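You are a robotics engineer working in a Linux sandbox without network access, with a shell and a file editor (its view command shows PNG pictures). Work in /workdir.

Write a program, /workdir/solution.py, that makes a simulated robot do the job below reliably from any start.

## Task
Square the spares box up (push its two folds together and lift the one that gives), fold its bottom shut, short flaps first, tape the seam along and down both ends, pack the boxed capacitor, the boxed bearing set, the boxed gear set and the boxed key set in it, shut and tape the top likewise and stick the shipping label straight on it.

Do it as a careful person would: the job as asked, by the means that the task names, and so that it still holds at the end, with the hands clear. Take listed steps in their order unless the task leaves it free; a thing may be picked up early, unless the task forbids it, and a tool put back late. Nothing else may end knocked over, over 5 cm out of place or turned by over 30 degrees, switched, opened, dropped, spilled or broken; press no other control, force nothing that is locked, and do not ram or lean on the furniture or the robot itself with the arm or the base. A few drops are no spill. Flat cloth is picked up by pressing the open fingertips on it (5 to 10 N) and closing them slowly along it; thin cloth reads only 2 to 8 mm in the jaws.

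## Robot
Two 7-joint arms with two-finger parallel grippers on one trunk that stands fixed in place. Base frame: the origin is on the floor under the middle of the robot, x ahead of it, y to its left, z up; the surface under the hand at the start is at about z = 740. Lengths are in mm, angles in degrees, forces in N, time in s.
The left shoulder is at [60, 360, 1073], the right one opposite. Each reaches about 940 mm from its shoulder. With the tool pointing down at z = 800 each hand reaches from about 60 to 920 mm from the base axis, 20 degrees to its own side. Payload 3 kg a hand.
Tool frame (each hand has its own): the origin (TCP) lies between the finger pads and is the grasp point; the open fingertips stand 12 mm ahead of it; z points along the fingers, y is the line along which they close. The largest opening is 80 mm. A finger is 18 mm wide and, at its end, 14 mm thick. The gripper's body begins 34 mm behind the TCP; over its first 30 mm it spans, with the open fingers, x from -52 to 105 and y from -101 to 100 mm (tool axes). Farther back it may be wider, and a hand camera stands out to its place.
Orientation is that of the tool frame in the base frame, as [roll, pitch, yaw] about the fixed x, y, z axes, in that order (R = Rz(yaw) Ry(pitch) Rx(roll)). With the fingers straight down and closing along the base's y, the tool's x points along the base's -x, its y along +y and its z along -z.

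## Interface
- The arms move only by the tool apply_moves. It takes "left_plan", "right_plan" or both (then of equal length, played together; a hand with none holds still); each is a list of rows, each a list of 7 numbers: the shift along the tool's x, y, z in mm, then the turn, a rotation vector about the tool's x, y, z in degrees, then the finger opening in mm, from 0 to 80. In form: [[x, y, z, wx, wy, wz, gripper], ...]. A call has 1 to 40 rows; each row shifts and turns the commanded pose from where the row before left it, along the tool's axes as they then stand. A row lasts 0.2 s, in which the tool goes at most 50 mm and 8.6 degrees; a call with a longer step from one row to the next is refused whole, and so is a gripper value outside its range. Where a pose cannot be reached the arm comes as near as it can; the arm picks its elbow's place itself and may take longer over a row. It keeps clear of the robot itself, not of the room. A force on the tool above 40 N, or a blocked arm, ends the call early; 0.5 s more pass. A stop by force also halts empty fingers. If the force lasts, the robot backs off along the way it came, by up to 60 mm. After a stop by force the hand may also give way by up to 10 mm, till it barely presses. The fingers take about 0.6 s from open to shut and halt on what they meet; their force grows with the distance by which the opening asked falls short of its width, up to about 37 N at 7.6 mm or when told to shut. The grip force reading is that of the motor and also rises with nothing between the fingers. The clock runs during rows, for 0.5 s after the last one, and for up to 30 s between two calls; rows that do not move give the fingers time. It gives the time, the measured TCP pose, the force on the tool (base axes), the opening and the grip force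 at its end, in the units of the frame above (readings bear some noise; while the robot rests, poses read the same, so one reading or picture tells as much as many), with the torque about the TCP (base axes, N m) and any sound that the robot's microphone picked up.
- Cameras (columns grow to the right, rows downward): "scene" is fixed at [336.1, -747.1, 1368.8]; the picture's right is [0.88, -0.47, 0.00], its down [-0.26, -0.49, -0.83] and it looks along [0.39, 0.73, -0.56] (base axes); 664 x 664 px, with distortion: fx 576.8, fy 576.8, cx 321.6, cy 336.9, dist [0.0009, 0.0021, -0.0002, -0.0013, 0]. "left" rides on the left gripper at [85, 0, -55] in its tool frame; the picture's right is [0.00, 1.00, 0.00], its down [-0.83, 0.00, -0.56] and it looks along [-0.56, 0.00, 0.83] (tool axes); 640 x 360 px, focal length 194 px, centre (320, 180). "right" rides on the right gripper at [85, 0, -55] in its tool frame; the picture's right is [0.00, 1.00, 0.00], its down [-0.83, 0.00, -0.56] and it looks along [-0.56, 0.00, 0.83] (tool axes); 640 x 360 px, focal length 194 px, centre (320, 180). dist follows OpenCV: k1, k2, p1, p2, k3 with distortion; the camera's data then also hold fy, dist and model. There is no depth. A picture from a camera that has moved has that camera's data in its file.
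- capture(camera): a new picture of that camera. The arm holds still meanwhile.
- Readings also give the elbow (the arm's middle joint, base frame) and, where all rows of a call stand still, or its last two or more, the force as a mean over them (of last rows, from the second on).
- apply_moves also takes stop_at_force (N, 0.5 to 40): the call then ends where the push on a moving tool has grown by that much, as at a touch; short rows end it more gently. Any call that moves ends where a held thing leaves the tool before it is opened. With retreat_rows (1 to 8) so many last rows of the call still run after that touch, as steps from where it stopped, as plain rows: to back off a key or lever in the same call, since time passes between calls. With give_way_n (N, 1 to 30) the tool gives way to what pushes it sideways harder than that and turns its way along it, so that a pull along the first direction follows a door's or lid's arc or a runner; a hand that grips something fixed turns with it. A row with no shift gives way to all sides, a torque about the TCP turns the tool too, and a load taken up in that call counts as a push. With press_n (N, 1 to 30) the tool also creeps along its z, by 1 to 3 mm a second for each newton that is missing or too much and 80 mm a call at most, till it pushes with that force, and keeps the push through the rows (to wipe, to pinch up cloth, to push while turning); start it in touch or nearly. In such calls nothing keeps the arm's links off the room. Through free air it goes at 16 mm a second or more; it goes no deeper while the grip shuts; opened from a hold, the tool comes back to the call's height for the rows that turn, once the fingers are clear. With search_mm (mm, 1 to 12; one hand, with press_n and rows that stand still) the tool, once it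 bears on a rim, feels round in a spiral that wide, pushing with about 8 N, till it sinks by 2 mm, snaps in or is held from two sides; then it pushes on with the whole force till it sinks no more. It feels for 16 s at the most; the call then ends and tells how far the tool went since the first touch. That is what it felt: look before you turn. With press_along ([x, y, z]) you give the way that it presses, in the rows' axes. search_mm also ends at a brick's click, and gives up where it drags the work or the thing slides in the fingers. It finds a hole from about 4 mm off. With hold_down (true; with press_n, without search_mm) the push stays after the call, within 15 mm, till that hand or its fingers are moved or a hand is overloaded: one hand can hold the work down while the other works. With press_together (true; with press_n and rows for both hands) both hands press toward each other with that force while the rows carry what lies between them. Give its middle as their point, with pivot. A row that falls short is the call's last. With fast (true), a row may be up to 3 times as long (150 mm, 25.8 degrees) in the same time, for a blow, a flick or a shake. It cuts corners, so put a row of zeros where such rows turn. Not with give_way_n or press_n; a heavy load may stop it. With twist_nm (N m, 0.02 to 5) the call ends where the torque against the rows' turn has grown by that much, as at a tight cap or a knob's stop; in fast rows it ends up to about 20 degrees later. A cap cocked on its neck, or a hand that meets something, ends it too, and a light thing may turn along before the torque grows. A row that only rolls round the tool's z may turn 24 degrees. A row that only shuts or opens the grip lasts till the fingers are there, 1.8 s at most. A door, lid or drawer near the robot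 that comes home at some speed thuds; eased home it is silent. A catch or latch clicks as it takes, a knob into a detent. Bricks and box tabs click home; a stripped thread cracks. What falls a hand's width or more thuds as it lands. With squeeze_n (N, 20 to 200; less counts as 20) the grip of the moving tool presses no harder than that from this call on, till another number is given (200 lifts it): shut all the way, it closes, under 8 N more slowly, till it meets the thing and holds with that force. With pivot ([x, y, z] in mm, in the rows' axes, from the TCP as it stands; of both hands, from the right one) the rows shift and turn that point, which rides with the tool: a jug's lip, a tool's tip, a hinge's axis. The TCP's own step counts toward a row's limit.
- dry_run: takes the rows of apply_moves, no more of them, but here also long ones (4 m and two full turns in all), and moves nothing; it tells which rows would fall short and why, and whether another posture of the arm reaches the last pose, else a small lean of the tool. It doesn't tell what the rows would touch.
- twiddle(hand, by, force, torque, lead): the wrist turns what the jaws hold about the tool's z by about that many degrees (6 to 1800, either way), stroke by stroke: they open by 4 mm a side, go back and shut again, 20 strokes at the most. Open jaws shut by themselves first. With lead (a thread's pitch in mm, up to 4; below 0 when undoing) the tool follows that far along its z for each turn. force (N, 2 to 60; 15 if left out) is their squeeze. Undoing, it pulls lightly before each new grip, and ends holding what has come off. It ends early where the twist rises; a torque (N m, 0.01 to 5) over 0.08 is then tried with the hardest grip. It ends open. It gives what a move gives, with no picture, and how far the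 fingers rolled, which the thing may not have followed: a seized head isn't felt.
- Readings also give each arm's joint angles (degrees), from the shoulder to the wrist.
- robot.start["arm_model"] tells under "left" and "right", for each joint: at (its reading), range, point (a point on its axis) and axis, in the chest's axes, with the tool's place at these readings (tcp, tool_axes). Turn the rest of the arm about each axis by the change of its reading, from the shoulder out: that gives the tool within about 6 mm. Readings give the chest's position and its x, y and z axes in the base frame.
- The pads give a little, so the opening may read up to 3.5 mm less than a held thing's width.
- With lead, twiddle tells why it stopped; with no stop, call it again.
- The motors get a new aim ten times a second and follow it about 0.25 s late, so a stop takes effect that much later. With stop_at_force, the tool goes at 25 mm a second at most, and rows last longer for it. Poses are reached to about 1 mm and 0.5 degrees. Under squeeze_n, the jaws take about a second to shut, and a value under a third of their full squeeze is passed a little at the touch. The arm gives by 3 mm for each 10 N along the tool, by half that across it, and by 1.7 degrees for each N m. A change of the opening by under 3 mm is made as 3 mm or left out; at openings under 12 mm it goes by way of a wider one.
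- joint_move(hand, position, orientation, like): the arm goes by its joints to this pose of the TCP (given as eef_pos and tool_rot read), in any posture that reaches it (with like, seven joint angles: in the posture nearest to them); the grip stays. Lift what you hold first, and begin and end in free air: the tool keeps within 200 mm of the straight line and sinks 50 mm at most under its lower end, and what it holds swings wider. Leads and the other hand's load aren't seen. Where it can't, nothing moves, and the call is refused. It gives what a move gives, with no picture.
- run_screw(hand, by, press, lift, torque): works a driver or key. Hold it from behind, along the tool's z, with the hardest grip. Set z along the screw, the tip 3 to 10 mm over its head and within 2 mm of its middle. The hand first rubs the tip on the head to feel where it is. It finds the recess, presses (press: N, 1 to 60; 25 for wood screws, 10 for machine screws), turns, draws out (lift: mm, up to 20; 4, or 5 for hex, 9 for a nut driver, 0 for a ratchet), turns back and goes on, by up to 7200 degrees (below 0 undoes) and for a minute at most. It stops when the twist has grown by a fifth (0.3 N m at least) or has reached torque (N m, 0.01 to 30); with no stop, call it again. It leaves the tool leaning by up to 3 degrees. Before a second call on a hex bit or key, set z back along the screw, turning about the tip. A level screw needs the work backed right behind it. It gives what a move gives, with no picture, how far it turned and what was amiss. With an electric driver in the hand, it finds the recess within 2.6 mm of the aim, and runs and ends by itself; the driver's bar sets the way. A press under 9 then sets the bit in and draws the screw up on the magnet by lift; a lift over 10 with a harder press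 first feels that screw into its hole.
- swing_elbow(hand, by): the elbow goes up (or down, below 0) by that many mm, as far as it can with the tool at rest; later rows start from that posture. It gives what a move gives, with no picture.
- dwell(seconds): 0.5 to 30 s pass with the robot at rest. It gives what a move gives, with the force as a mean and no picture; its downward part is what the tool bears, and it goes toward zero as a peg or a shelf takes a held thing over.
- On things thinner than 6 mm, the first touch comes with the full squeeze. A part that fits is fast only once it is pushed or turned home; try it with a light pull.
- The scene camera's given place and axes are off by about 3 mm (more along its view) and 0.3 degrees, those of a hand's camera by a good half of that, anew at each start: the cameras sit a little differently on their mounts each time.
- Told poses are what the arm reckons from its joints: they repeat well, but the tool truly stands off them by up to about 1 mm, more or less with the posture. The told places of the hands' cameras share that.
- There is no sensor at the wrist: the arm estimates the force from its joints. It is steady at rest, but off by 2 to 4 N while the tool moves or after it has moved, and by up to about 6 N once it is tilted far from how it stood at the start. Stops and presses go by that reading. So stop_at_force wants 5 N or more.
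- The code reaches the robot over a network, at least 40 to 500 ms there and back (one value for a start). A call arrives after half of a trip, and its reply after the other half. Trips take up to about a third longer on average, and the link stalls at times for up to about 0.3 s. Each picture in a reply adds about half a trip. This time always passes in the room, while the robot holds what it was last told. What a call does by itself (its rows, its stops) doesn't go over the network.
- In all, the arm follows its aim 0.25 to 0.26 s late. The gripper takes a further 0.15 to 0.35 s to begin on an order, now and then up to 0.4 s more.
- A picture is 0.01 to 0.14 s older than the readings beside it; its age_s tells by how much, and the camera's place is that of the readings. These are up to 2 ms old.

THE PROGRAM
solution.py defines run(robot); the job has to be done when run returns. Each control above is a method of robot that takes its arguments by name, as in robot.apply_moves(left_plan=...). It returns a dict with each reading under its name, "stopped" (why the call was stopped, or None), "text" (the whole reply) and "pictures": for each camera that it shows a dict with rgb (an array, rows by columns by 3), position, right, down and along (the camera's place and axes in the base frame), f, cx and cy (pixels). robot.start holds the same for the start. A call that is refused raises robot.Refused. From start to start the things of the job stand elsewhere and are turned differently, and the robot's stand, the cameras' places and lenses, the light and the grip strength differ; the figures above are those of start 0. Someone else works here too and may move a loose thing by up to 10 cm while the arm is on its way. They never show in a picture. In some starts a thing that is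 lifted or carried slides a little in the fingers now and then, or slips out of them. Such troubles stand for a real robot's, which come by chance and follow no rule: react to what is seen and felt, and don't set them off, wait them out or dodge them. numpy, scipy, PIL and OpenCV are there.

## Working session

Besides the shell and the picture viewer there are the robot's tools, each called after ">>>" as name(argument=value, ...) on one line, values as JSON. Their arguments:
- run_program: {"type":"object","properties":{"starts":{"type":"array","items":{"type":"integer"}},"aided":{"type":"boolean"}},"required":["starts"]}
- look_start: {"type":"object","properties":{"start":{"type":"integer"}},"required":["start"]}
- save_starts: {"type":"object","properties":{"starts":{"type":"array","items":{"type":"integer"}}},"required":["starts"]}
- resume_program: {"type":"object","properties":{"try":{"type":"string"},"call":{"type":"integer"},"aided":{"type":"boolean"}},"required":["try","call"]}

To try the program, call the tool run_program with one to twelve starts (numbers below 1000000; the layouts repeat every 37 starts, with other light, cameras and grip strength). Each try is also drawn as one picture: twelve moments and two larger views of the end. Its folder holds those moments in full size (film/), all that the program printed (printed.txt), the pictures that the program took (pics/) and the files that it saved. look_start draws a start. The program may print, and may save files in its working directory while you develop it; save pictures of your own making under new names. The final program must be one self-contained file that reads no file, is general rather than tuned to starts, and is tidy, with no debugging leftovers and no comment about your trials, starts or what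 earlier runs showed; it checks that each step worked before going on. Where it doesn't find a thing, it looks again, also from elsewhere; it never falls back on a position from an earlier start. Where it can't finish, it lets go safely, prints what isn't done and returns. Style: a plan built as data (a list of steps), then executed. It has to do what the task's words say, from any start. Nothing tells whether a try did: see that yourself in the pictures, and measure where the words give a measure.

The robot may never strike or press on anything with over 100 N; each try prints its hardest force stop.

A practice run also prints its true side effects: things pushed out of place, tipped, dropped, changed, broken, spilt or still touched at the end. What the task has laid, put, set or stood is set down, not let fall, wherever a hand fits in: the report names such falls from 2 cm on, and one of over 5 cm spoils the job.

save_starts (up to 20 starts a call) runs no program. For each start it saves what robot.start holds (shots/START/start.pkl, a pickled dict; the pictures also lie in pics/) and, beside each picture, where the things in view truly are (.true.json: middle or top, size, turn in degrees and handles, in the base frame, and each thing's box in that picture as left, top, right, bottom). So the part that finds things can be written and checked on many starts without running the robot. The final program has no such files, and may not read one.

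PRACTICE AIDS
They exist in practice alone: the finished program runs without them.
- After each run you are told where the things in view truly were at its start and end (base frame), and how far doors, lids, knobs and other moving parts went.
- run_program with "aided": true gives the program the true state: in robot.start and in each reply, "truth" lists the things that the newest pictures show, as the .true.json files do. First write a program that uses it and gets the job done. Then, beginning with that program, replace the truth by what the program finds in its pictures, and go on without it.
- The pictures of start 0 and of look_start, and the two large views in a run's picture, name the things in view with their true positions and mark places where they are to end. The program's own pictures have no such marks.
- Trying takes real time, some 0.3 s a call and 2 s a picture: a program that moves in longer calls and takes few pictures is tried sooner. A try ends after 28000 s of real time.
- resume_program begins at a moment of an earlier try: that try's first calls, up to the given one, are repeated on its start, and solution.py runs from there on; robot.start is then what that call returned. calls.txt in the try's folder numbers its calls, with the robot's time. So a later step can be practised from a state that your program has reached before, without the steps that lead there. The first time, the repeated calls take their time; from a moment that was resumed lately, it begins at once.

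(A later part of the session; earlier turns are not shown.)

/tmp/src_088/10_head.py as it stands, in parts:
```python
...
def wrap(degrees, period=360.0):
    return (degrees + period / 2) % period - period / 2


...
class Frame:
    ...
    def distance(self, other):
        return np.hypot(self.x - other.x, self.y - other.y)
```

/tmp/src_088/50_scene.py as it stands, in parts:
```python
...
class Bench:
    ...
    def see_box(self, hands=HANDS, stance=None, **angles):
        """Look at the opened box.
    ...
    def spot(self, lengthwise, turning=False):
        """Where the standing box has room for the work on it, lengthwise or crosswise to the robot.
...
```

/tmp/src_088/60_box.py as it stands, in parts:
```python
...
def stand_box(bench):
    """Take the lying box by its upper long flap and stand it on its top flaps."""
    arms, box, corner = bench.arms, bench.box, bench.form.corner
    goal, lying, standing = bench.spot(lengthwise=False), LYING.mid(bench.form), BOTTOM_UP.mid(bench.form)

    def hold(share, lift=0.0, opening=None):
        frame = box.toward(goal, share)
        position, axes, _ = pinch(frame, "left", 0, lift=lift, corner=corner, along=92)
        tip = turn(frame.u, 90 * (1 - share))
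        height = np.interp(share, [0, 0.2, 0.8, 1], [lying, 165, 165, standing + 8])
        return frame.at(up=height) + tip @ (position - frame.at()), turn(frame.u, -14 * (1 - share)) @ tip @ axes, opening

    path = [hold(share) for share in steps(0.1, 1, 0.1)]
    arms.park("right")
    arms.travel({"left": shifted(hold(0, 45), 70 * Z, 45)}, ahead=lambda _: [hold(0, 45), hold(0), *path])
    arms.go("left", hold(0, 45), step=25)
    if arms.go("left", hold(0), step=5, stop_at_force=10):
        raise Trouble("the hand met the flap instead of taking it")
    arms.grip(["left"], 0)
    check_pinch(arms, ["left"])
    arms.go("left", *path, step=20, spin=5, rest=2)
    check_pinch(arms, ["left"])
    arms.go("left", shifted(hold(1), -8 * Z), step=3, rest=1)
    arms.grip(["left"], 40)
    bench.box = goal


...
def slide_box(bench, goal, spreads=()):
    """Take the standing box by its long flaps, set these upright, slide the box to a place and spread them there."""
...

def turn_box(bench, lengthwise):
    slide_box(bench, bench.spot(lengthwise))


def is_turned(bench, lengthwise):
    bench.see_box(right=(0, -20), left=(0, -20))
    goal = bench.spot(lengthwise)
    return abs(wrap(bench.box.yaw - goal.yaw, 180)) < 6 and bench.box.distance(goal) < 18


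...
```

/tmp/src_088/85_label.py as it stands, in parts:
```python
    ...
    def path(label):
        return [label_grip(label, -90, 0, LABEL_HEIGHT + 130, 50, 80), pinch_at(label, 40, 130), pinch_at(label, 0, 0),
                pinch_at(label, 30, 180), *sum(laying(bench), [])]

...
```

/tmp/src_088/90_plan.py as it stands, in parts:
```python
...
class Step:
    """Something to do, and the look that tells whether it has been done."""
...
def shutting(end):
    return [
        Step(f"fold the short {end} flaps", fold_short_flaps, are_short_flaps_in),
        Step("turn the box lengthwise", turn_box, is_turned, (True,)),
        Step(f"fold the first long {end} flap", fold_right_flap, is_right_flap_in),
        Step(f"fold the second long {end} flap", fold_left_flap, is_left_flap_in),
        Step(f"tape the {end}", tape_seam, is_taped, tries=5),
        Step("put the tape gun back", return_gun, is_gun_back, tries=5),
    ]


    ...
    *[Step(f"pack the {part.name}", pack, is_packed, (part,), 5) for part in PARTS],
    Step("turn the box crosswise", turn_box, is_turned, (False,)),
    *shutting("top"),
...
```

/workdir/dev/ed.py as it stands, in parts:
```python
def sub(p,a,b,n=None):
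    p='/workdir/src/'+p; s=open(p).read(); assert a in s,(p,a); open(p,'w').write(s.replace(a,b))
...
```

```bash
cd /workdir && grep -n "station" src/*.py; cat src/80_pack.py src/85_label.py
```

```text
src/50_scene.py:50:        self.station, self.views = None, []
src/60_box.py:186:    bench.box = bench.station = goal
src/75_tape.py:279:    shove_box(bench, bench.station)
# ---------------------------------------------------------------------------- packing

def open_wide(bench, stray=None):
    """Slide the box near the parts, clear of a stray one, and bend its long flaps outward, out of the hand's way."""
    slide_box(bench, bench.packing_spot(stray), spreads=(62, 38))


def is_wide_open(bench):
    form = bench.see_box(right=(-35, 0), left=(-35, 0))
    return max(form.right, form.left) < -14


def crowding(bench, grip):
    """By how much the open fingers at a waypoint come too near to the neighbouring parts."""
    position, axes, opening = grip
    return max(0.0, 12 - bench.room([position + side * (opening / 2 + 7) * axes[:, 1] for side in (-1, 1)]))


def part_grip(bench, carton, place, deep):
    """The waypoint that holds a carton by its upper edges near one end, or deep, and its clearance from the box."""
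    (length, width, height), inward = carton.size, unit((SHOULDER["left"] - place.at()) * (1, 1, 0))
    end = length / 2 - 10
    holds = [(place.u, end, width + 24, 0)]
    if deep:
        holds = [(place.u, 0, width + 34, 0), (place.u, end, width + 24, 8), (place.v, 0, length + 24, 6)]
    options = []
    for (heading, ahead, opening, cost), side, lean in product(holds, (1, -1), (0, 7, 14, 21)):
        axes = turn(np.cross(Z, inward), lean) @ tool(leaning(-side * heading, 5), side * heading)
        tips = place.at(up=carton.foot + (max(7, height - 25) if deep else height - 10)) + side * heading * ahead
        grip = tips_at(tips, axes[:, 2], axes[:, 0], min(80, opening))
        options.append((grip, cost + lean / 3 + angle_between(bench.arms.aim["left"][1], axes) / 30 + 3 * crowding(bench, grip)))
    return bench.easiest("left", options)


def reach_part(bench, part, deep):
    """Find a part and bring the open hand over it. If the box is in the way, it is first slid aside.

    Returns the carton, its place and the waypoint of the grip.
    """
    arms = bench.arms

    def stance(carton, place):
        if part_grip(bench, carton, place, deep)[1] < -8 and bench.packing_spot(place).distance(bench.box) > 20:
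            open_wide(bench, place)
            is_wide_open(bench)
            arms.park("right")
        return shifted(part_grip(bench, carton, place, deep)[0], (135 if deep else 120) * Z, 80)

    carton, place = bench.see_part(part, stance)
    grip, _ = part_grip(bench, carton, place, deep)
    if angle_between(arms.aim["left"][1], grip[1]) > 40:
        arms.travel({"left": shifted(grip, 120 * Z)})
    arms.go("left", shifted(grip, (45 if deep else 35) * Z, grip[2]), step=25)
    return carton, place, shifted(grip)


def fetch_part(bench, part):
    """A part that could not be packed may lie askew or hemmed in: take it deep and set it down flat on the board."""
    arms, board = bench.arms, bench.places[TRAY.name]
    carton, place, grip = reach_part(bench, part, deep=True)
    slot = max(board.place(rectangle(100, 110, BOARD_SIZE[2])),
               key=lambda slot: min(bench.room([slot]), 70) - 0.1 * np.linalg.norm(slot - SHOULDER["left"]))
    way = slot - place.at(up=carton.foot)
    arms.go("left", grip, step=3, stop_at_force=7)
    arms.grip(["left"], 0, squeeze_n=20)
    if arms.width("left") < 20:
        raise Trouble(f"the hand missed the {part.name}")
    grip, home = arms.aim["left"], shifted(arms.aim["left"], way)
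    bench.loads["left"] = Load(arms.width("left") + 1, home)
    free = all(bench.clearance("left", shifted(grip, share * way + 55 * Z), arms.joints("left")) > -8
               for share in steps(0.2, 1, 0.2))
    lift = (55 if free else 220) * Z
    arms.go("left", shifted(grip, lift), shifted(home, lift), shifted(home, 15 * Z), step=12)
    arms.go("left", shifted(home, -15 * Z), step=3, stop_at_force=7)
    bench.release("left", 20)
    arms.go("left", shifted(arms.aim["left"], 70 * Z), step=20)


def take_part(bench, part):
    arms, again = bench.arms, part in bench.handled
    if again:
        fetch_part(bench, part)
    carton, _, grip = reach_part(bench, part, deep=False)
    bench.handled.add(part)
    if crowding(bench, arms.aim["left"]) > 3 and not again:
        raise Trouble(f"the {part.name} is hemmed in")
    bench.take("left", part.name, [grip], Load(carton.size[1], grip), 20)
    arms.go("left", shifted(grip, 60 * Z), step=15)


def lower_part(bench, part):
    """Go down the middle of the box, tip the hand toward the part's quarter and set the part down there."""
    arms, box = bench.arms, bench.box.facing(PACKING_YAW)
    camera = -part.across * box.v

    def slot(up, tipped=0.0, across=8.0):
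        axes = turn(box.v, -part.along * 14 * tipped) @ tool(leaning(-camera, 5), camera)
        return box.at(part.along * 17 * tipped, part.across * across, up), axes, None

    way_in = [slot(225), slot(120), slot(105, 0.5), slot(90, 1), slot(75, 1, 13)]
    arms.travel({"left": way_in[0]})
    if not bench.holds("left"):
        raise Trouble(f"the {part.name} has left the hand")
    if arms.go("left", *way_in[1:], step=5, spin=2, stop_at_force=9):
        raise Trouble("the hand met the box on its way in")
    for _ in range(2):
        if arms.aim["left"][0][2] > TABLE + 62:
            arms.go("left", slot(62, 1, 16), slot(51, 1, 16), step=2, stop_at_force=5)
    bench.release("left", 9)
    bench.stowed.add(part)
    arms.go("left", *way_in[:0:-1], step=6)
    arms.go("left", way_in[0], step=20)


def pack(bench, part):
    bench.arms.park("right")
    take_part(bench, part)
    bench.watch_box("right")
    lower_part(bench, part)


def is_packed(bench, part):
    """The part is no longer outside, and it shows on the box's floor: in its quarter, or elsewhere by its colour."""
    bench.see_box()
    box, levels = bench.box.facing(PACKING_YAW), np.array([[30], [bench.mid + LID]])
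    quarter = box.place([[(part.along * a, part.across * b, 30) for a in range(10, 106, 4)] for b in range(8, 72, 4)])
    cover = np.nan_to_num([view.read(view.carton(part.colour), quarter) for view in bench.views]).max(axis=0).mean()
    rays = [view.points(view.pixels(blob), levels)
            for view in bench.views for blob in blobs(view, view.tinted(part.colour, 0.3), 30, 50)]
    return part in bench.stowed and (cover > 0.23 or any(box.holds(ray, 2 * HALF_LONG, 2 * HALF_WIDE + 10) for ray in rays))


# ---------------------------------------------------------------------------- labelling

def label_grip(frame, along, across, up, pitch, opening=None):
    """The waypoint of the right hand, pointing along a frame and down, with its jaws one above the other."""
    return frame.at(along, across, up), tool(frame.u * cos(pitch) - Z * sin(pitch), -frame.v), opening


def laying(bench):
    """Stages of the right hand's way: to above the lid, down to it, off the label and away."""
    box, lid = bench.box.facing(0), bench.mid + LID + 2
    stages = ([(-20, 170, 70), (-7, 150, 42), (-7, 105, 42)],
              [(-7, 88, 42), (-9, 78, 42), (-22, 65, 42), (-32, 50, 45), (-38, 35, 48)],
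              [(-47, 42, 48), (-64, 56, 48)],
              [(-110, 110, 48), (-130, 150, 48)])
    return [[label_grip(box, along, LABEL_ACROSS, lid + up, pitch) for along, up, pitch in stage] for stage in stages]


def take_label(bench):
    """Pinch the end of the label that juts from the feeder, and peel it off upward."""
    arms = bench.arms
    arms.park("left")
    arms.headroom = 255
    bench.loads.clear()

    def pinch_at(label, back, up, opening=None):
        return label_grip(label, 9 - LABEL_LONG / 2 - back, 0, LABEL_HEIGHT + up, 46, opening)

    def path(label):
        return [label_grip(label, -90, 0, LABEL_HEIGHT + 130, 50, 80), pinch_at(label, 40, 130), pinch_at(label, 0, 0),
                pinch_at(label, 30, 180), *sum(laying(bench), [])]

    label = bench.see(FEEDER, "right", path)
    grip = partial(pinch_at, label)
    arms.go("right", grip(40, 130, 36), grip(28, 55), step=25)
    if arms.go("right", grip(24, 27), grip(0, 2), step=5, stop_at_force=8):
        raise Trouble("the hand met something at the feeder")
    for closing in ((0, 4, 22), (-2, 10, 13), (-5, 17, 6), (-6, 21, 0), (-6, 23, 0)):
        with suppress(Loss):
            arms.go("right", grip(*closing), step=3, rest=1)
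    bench.loads["right"] = Load(1)
    arms.go("right", grip(-6, 75), step=5)
    arms.go("right", grip(30, 180), step=12)


def is_label_taken(bench):
    view = bench.arms.look("right")
    _, quality = fit([(view, view.label())], LABEL, bench.places[FEEDER.name], (110, 110), 30, 8)
    return bench.holds("right") and quality < 0.7


def lay_label(bench):
    """Let the label's free end down on the lid, hold it there and draw the fingers off the other end."""
    arms, box, lid = bench.arms, bench.box.facing(0), bench.mid + LID + 2
    above, down, off, away = laying(bench)

    def left(along, up, across=LABEL_ACROSS + 10):
        return tips_at(box.at(along, across, lid + up), leaning(unit(box.u + 3.3 * box.v), 31), box.v, 0)

    arms.go("right", above[0], step=30)
    arms.travel({"left": left(45, 110, 110)})
    arms.go("right", *above, step=25)
    arms.go("right", *down, step=3)
    arms.go("left", left(48, 60, 60), left(43, 20), step=20)
    arms.go("left", left(43, -5), step=3, rest=1)
    bench.release("right", 11)
    arms.go("right", *off, step=2)
    arms.go("right", *away, step=20)
    arms.park("right")
    for along in (0, -43):
        arms.go("left", shifted(arms.aim["left"], 20 * Z), left(along, 15), step=15)
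        arms.go("left", left(along, -5), step=4, rest=1)
    arms.go("left", shifted(arms.aim["left"], 40 * Z), step=10)


def stick_label(bench):
    if bench.holds("right"):
        bench.watch_box("left")
        lay_label(bench)


def is_labelled(bench):
    """The label lies wholly on the lid, and straight."""
    if bench.holds("right"):
        return False
    bench.see_box()
    box, shape = bench.box.facing(0), [rectangle(LABEL_LONG, LABEL_WIDE, bench.mid + LID)]
    evidence = [(view, view.label()) for view in bench.views]
    label, quality = fit(evidence, shape, box, (70, 70), 45)
    label = refine(evidence, lambda: shape, label)[0]
    return quality > 0.5 and abs(label.yaw - box.yaw) < 8 and box.holds(label.place(shape[0]), 232, 162)
```

```bash
cd /workdir && cat runs/089_start173/printed.txt; echo; cat runs/089_start176/printed.txt; echo; cat runs/088_start152/printed.txt; echo; cat runs/089_start174/printed.txt; echo; cat runs/089_start183/printed.txt
```

```text
fold the first long bottom flap: the right hand stopped (stopped in row 29 (right hand): the force on the tool passed its limit at 40 N (the readings are from after the stop); the commanded pose is now the measured one)
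pack the key set: the hand missed the key set
turn the box crosswise: a hand met a flap instead of taking it
fold the short top flaps: the left and the right hand stopped (stopped in row 17 (right hand): the force on the tool passed its limit at 40 N (the readings are from after the stop); the commanded pose is now the measured one)
tape the top: the roller does not bear on the box
The box is packed, taped and labelled.

tape the bottom: the roller does not bear on the box
turn the box crosswise: the right hand does not hold its flap
tape the top: the roller does not bear on the box
The box is packed, taped and labelled.

tape the bottom: the roller does not bear on the box
pack the key set: the hand missed the key set
tape the top: the right hand stopped (stopped in row 9 (right hand): the held thing left the tool; the commanded pose is now the measured one)
The box is packed, taped and labelled.

tape the bottom: the right hand stopped (stopped in row 7 (right hand): the held thing left the tool; the commanded pose is now the measured one)
The box is packed, taped and labelled.

tape the bottom: the right hand stopped (stopped in row 6 (right hand): the held thing left the tool; the commanded pose is now the measured one)
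The box is packed, taped and labelled.
```

```bash
cd /workdir && python3 - <<'EOF'
import sys; sys.path.insert(0,'dev')
from ed import sub
sub('60_box.py','''    bench.box = bench.station = goal
''','''    bench.box = goal
''')
sub('60_box.py','''def turn_box(bench, lengthwise):
    slide_box(bench, bench.spot(lengthwise))


def is_turned(bench, lengthwise):
    bench.see_box(right=(0, -20), left=(0, -20))
    goal = bench.spot(lengthwise)
    return abs(wrap(bench.box.yaw - goal.yaw, 180)) < 6 and bench.box.distance(goal) < 18
''','''def turn_box(bench, lengthwise):
    bench.station = bench.spot(lengthwise)
    slide_box(bench, bench.station)


def is_turned(bench):
    bench.see_box(right=(0, -20), left=(0, -20))
    return abs(wrap(bench.box.yaw - bench.station.yaw, 180)) < 6 and bench.box.distance(bench.station) < 18
''')
sub('90_plan.py','''Step("turn the box lengthwise", turn_box, is_turned, (True,)),''','''Step("turn the box lengthwise", partial(turn_box, lengthwise=True), is_turned),''')
sub('90_plan.py','''Step("turn the box crosswise", turn_box, is_turned, (False,)),''','''Step("turn the box crosswise", partial(turn_box, lengthwise=False), is_turned),''')
EOF
dev/build.sh dev 99 5; grep -n "station" src/*.py
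```

```text
src/50_scene.py:50:        self.station, self.views = None, []
src/60_box.py:194:    bench.station = bench.spot(lengthwise)
src/60_box.py:195:    slide_box(bench, bench.station)
src/60_box.py:200:    return abs(wrap(bench.box.yaw - bench.station.yaw, 180)) < 6 and bench.box.distance(bench.station) < 18
src/75_tape.py:279:    shove_box(bench, bench.station)
```

>>> run_program(starts=[173,176,177], aided=true)

```text
start 173: the program ran to its end; ended at 1159 s after 464 calls; force stops 0; side effects: none; picture: runs/091_start173/film.png
truly, at the start (base frame, mm): spares box middle [620.0, -88.0, 742.0], turned -39.0 degrees; boxed capacitor middle [678.0, 333.0, 767.0], turned 148.0 degrees; spares box inside top [592.0, -123.0, 818.0], turned -39.0 degrees; boxed bearing set middle [592.0, 387.0, 766.0], turned 153.0 degrees; boxed gear set middle [625.0, 242.0, 769.0], turned 143.0 degrees; boxed key set middle [534.0, 288.0, 765.0], turned 160.0 degrees; shipping label middle [854.0, -305.0, 815.0], turned -101.0 degrees; spares box left bottom flap middle [539.0, -132.0, 748.0], turned to 0.0 degrees (shut 90.0, open 0.0); spares box front bottom flap middle [564.0, -157.0, 742.0], turned to 0.0 degrees (shut 90.0, open 0.0); spares box left wall middle [593.0, -66.0, 748.0], turned to 2.0 degrees (shut 90.0, open 0.0); spares box back bottom flap middle [680.0, -252.0, 751.0], turned to 0.0 degrees (shut 90.0, open 0.0); spares box back wall middle [736.0, -183.0, 751.0], turned to 178.0 degrees (shut 90.0, open 0.0); spares box left top flap middle [646.0, 0.0, 748.0], turned to 0.0 degrees (shut 90.0, open 0.0); spares box front top flap middle [676.0, -20.0, 742.0], turned to 0.0 degrees (shut 90.0, open 0.0); picking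 board middle [608.0, 309.0, 746.0], turned 151.0 degrees; spares box back top flap middle [792.0, -114.0, 751.0], turned to 0.0 degrees (shut 90.0, open 0.0)
truly, at the end (base frame, mm): spares box middle [592.0, -70.0, 792.0], turned 177.0 degrees; shipping label middle [592.0, -23.0, 845.0], turned -93.0 degrees; spares box front top flap middle [594.0, -32.0, 843.0], turned to 89.8 degrees (shut 90.0, open 0.0); spares box back top flap middle [595.0, 45.0, 843.0], turned to 90.1 degrees (shut 90.0, open 0.0); spares box right top flap middle [521.0, 11.0, 839.0], turned to 89.8 degrees (shut 90.0, open 0.0); spares box left top flap middle [668.0, 2.0, 839.0], turned to 89.8 degrees (shut 90.0, open 0.0); spares box back wall middle [597.0, 83.0, 792.0], turned to 91.2 degrees (shut 90.0, open 0.0); spares box right wall middle [483.0, 12.0, 792.0], turned to 88.8 degrees (shut 90.0, open 0.0); spares box left wall middle [706.0, 1.0, 792.0], turned to 88.8 degrees (shut 90.0, open 0.0); picking board middle [608.0, 309.0, 746.0], turned 151.0 degrees
truly, parts that move: spares box left bottom flap turns from 90 (shut) to 0 (open) degrees: 0 at the start, -3.5 to 114.7 on the way, 89.7 at the end; spares box front bottom flap turns from 90 (shut) to 0 (open) degrees: 0 at the start, -0.1 to 90.3 on the way, 90 at the end; spares box left wall turns from 90 (shut) to 0 (open) degrees: 2 at the start, 2 to 132.7 on the way, 88.8 at the end; spares box back bottom flap turns from 90 (shut) to 0 (open) degrees: 0 at the start, -8.8 to 90.1 on the way, 90 at the end; spares box back wall turns from 90 (shut) to 0 (open) degrees: 178 at the start, 47.3 to 178 on the way, 91.2 at the end; spares box left top flap turns from 90 (shut) to 0 (open) degrees: 0 at the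 start, -0.3 to 116.1 on the way, 89.8 at the end; spares box front top flap turns from 90 (shut) to 0 (open) degrees: 0 at the start, -60.5 to 90.3 on the way, 89.8 at the end; spares box back top flap turns from 90 (shut) to 0 (open) degrees: 0 at the start, -60.3 to 90.2 on the way, 90.1 at the end
end 24@441 stick the labe t1158 e[0.9 1. 0.1] [91 90 84 84]/88.8 [90 90 90 90]

start 176: the program ran to its end; ended at 1384 s after 636 calls; force stops 0; side effects: none; picture: runs/091_start176/film.png
truly, at the start (base frame, mm): spares box middle [691.0, -70.0, 742.0], turned -111.0 degrees; boxed capacitor middle [748.0, 340.0, 767.0], turned -94.0 degrees; spares box inside top [650.0, -53.0, 818.0], turned -111.0 degrees; boxed bearing set middle [741.0, 238.0, 766.0], turned -88.0 degrees; boxed gear set middle [853.0, 337.0, 769.0], turned -99.0 degrees; boxed key set middle [856.0, 234.0, 765.0], turned -82.0 degrees; shipping label middle [901.0, -241.0, 815.0], turned -69.0 degrees; spares box back wall middle [637.0, -209.0, 751.0], turned to 178.0 degrees (shut 90.0, open 0.0); spares box back bottom flap middle [554.0, -177.0, 751.0], turned to 0.0 degrees (shut 90.0, open 0.0); spares box back top flap middle [719.0, -241.0, 751.0], turned to 0.0 degrees (shut 90.0, open 0.0); spares box front bottom flap middle [608.0, -37.0, 742.0], turned to 0.0 degrees (shut 90.0, open 0.0); spares box left wall middle [704.0, -37.0, 748.0], turned to 2.0 degrees (shut 90.0, open 0.0); spares box front top flap middle [774.0, -102.0, 742.0], turned to 0.0 degrees (shut 90.0, open 0.0); spares box left bottom flap middle [625.0, -6.0, 748.0], turned to 0.0 degrees (shut 90.0, open 0.0); spares box left top flap middle [783.0, -68.0, 748.0], turned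 to 0.0 degrees (shut 90.0, open 0.0); red tape gun middle [774.0, -458.0, 769.0], turned 17.0 degrees
truly, at the end (base frame, mm): spares box middle [616.0, -85.0, 792.0], turned -176.0 degrees; shipping label middle [613.0, -38.0, 845.0], turned -87.0 degrees; spares box front top flap middle [614.0, -47.0, 843.0], turned to 89.9 degrees (shut 90.0, open 0.0); spares box back top flap middle [608.0, 30.0, 843.0], turned to 90.2 degrees (shut 90.0, open 0.0); spares box right top flap middle [537.0, -13.0, 839.0], turned to 89.9 degrees (shut 90.0, open 0.0); spares box left top flap middle [685.0, -3.0, 839.0], turned to 89.9 degrees (shut 90.0, open 0.0); spares box back wall middle [606.0, 68.0, 792.0], turned to 90.1 degrees (shut 90.0, open 0.0); spares box right wall middle [499.0, -15.0, 792.0], turned to 89.9 degrees (shut 90.0, open 0.0); spares box left wall middle [723.0, -1.0, 792.0], turned to 89.9 degrees (shut 90.0, open 0.0)
truly, parts that move: spares box back wall turns from 90 (shut) to 0 (open) degrees: 178 at the start, 45.1 to 178 on the way, 90.1 at the end; spares box back bottom flap turns from 90 (shut) to 0 (open) degrees: 0 at the start, -7.8 to 90.3 on the way, 90 at the end; spares box back top flap turns from 90 (shut) to 0 (open) degrees: 0 at the start, -61.1 to 90.3 on the way, 90.2 at the end; spares box front bottom flap turns from 90 (shut) to 0 (open) degrees: 0 at the start, -0.5 to 90.3 on the way, 90 at the end; spares box left wall turns from 90 (shut) to 0 (open) degrees: 2 at the start, 2 to 134.9 on the way, 89.9 at the end; spares box front top flap turns from 90 (shut) to 0 (open) degrees: 0 at the start, -60.8 to 90.3 on the way, 89.9 at the end; spares box left bottom flap turns from 90 (shut) to 0 (open) degrees: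 0 at the start, -2.1 to 114.9 on the way, 89.7 at the end; spares box left top flap turns from 90 (shut) to 0 (open) degrees: 0 at the start, 0 to 114.8 on the way, 89.9 at the end
tape the bottom: the roller does not bear on the box
tape the bottom: the roller does not bear on the box
tape the bottom: the roller does not bear on the box
turn the box crosswise: the right hand does not hold its flap
end 24@615 stick the labe t1383 e[ 0.2 1.3 -0.6] [91 90 83 78]/89.9 [90 90 90 90]

start 177: the program ran to its end; ended at 1100 s after 465 calls; force stops 0; side effects: none; picture: runs/091_start177/film.png
truly, at the start (base frame, mm): spares box middle [574.0, -10.0, 742.0], turned -98.0 degrees; boxed capacitor middle [738.0, 399.0, 767.0], turned -154.0 degrees; spares box inside top [530.0, -3.0, 818.0], turned -98.0 degrees; boxed bearing set middle [646.0, 355.0, 766.0], turned -149.0 degrees; boxed gear set middle [787.0, 306.0, 769.0], turned -159.0 degrees; boxed key set middle [700.0, 253.0, 765.0], turned -143.0 degrees; shipping label middle [859.0, -299.0, 815.0], turned -82.0 degrees; spares box back wall middle [553.0, -158.0, 751.0], turned to 178.0 degrees (shut 90.0, open 0.0); spares box back top flap middle [641.0, -171.0, 751.0], turned to 0.0 degrees (shut 90.0, open 0.0); spares box back bottom flap middle [465.0, -146.0, 751.0], turned to 0.0 degrees (shut 90.0, open 0.0); spares box front top flap middle [662.0, -22.0, 742.0], turned to 0.0 degrees (shut 90.0, open 0.0); spares box left wall middle [579.0, 25.0, 748.0], turned to 2.0 degrees (shut 90.0, open 0.0); spares box left top flap middle [663.0, 13.0, 748.0], turned to 0.0 degrees (shut 90.0, open 0.0); spares box front bottom flap middle [486.0, 3.0, 742.0], turned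 to 0.0 degrees (shut 90.0, open 0.0); spares box left bottom flap middle [494.0, 37.0, 748.0], turned to 0.0 degrees (shut 90.0, open 0.0); red tape gun middle [630.0, -432.0, 769.0], turned 14.0 degrees
truly, at the end (base frame, mm): spares box middle [592.0, -51.0, 792.0], turned 179.0 degrees; shipping label middle [588.0, -5.0, 845.0], turned -91.0 degrees; spares box front top flap middle [592.0, -13.0, 843.0], turned to 90.3 degrees (shut 90.0, open 0.0); spares box back top flap middle [590.0, 64.0, 843.0], turned to 90.2 degrees (shut 90.0, open 0.0); spares box right top flap middle [517.0, 27.0, 839.0], turned to 90.0 degrees (shut 90.0, open 0.0); spares box left top flap middle [665.0, 24.0, 839.0], turned to 90.0 degrees (shut 90.0, open 0.0); spares box back wall middle [590.0, 103.0, 792.0], turned to 91.3 degrees (shut 90.0, open 0.0); spares box right wall middle [479.0, 27.0, 792.0], turned to 88.7 degrees (shut 90.0, open 0.0); spares box left wall middle [703.0, 25.0, 792.0], turned to 88.7 degrees (shut 90.0, open 0.0); picking board middle [721.0, 327.0, 746.0], turned -151.0 degrees
truly, parts that move: spares box back wall turns from 90 (shut) to 0 (open) degrees: 178 at the start, 45.6 to 178 on the way, 91.3 at the end; spares box back top flap turns from 90 (shut) to 0 (open) degrees: 0 at the start, -60.7 to 90.3 on the way, 90.2 at the end; spares box back bottom flap turns from 90 (shut) to 0 (open) degrees: 0 at the start, -8.3 to 90.3 on the way, 90 at the end; spares box front top flap turns from 90 (shut) to 0 (open) degrees: 0 at the start, -61.3 to 90.3 on the way, 90.3 at the end; spares box left wall turns from 90 (shut) to 0 (open) degrees: 2 at the start, 2 to 134.4 on the way, 88.7 at the end; spares box left top flap turns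 from 90 (shut) to 0 (open) degrees: 0 at the start, 0 to 114.3 on the way, 90 at the end; spares box front bottom flap turns from 90 (shut) to 0 (open) degrees: 0 at the start, -0.6 to 90.3 on the way, 90 at the end; spares box left bottom flap turns from 90 (shut) to 0 (open) degrees: 0 at the start, -2.2 to 114.8 on the way, 89.7 at the end
end 24@444 stick the labe t1099 e[-1.3 0.2 0.8] [90 90 84 85]/88.7 [90 90 90 90]
```

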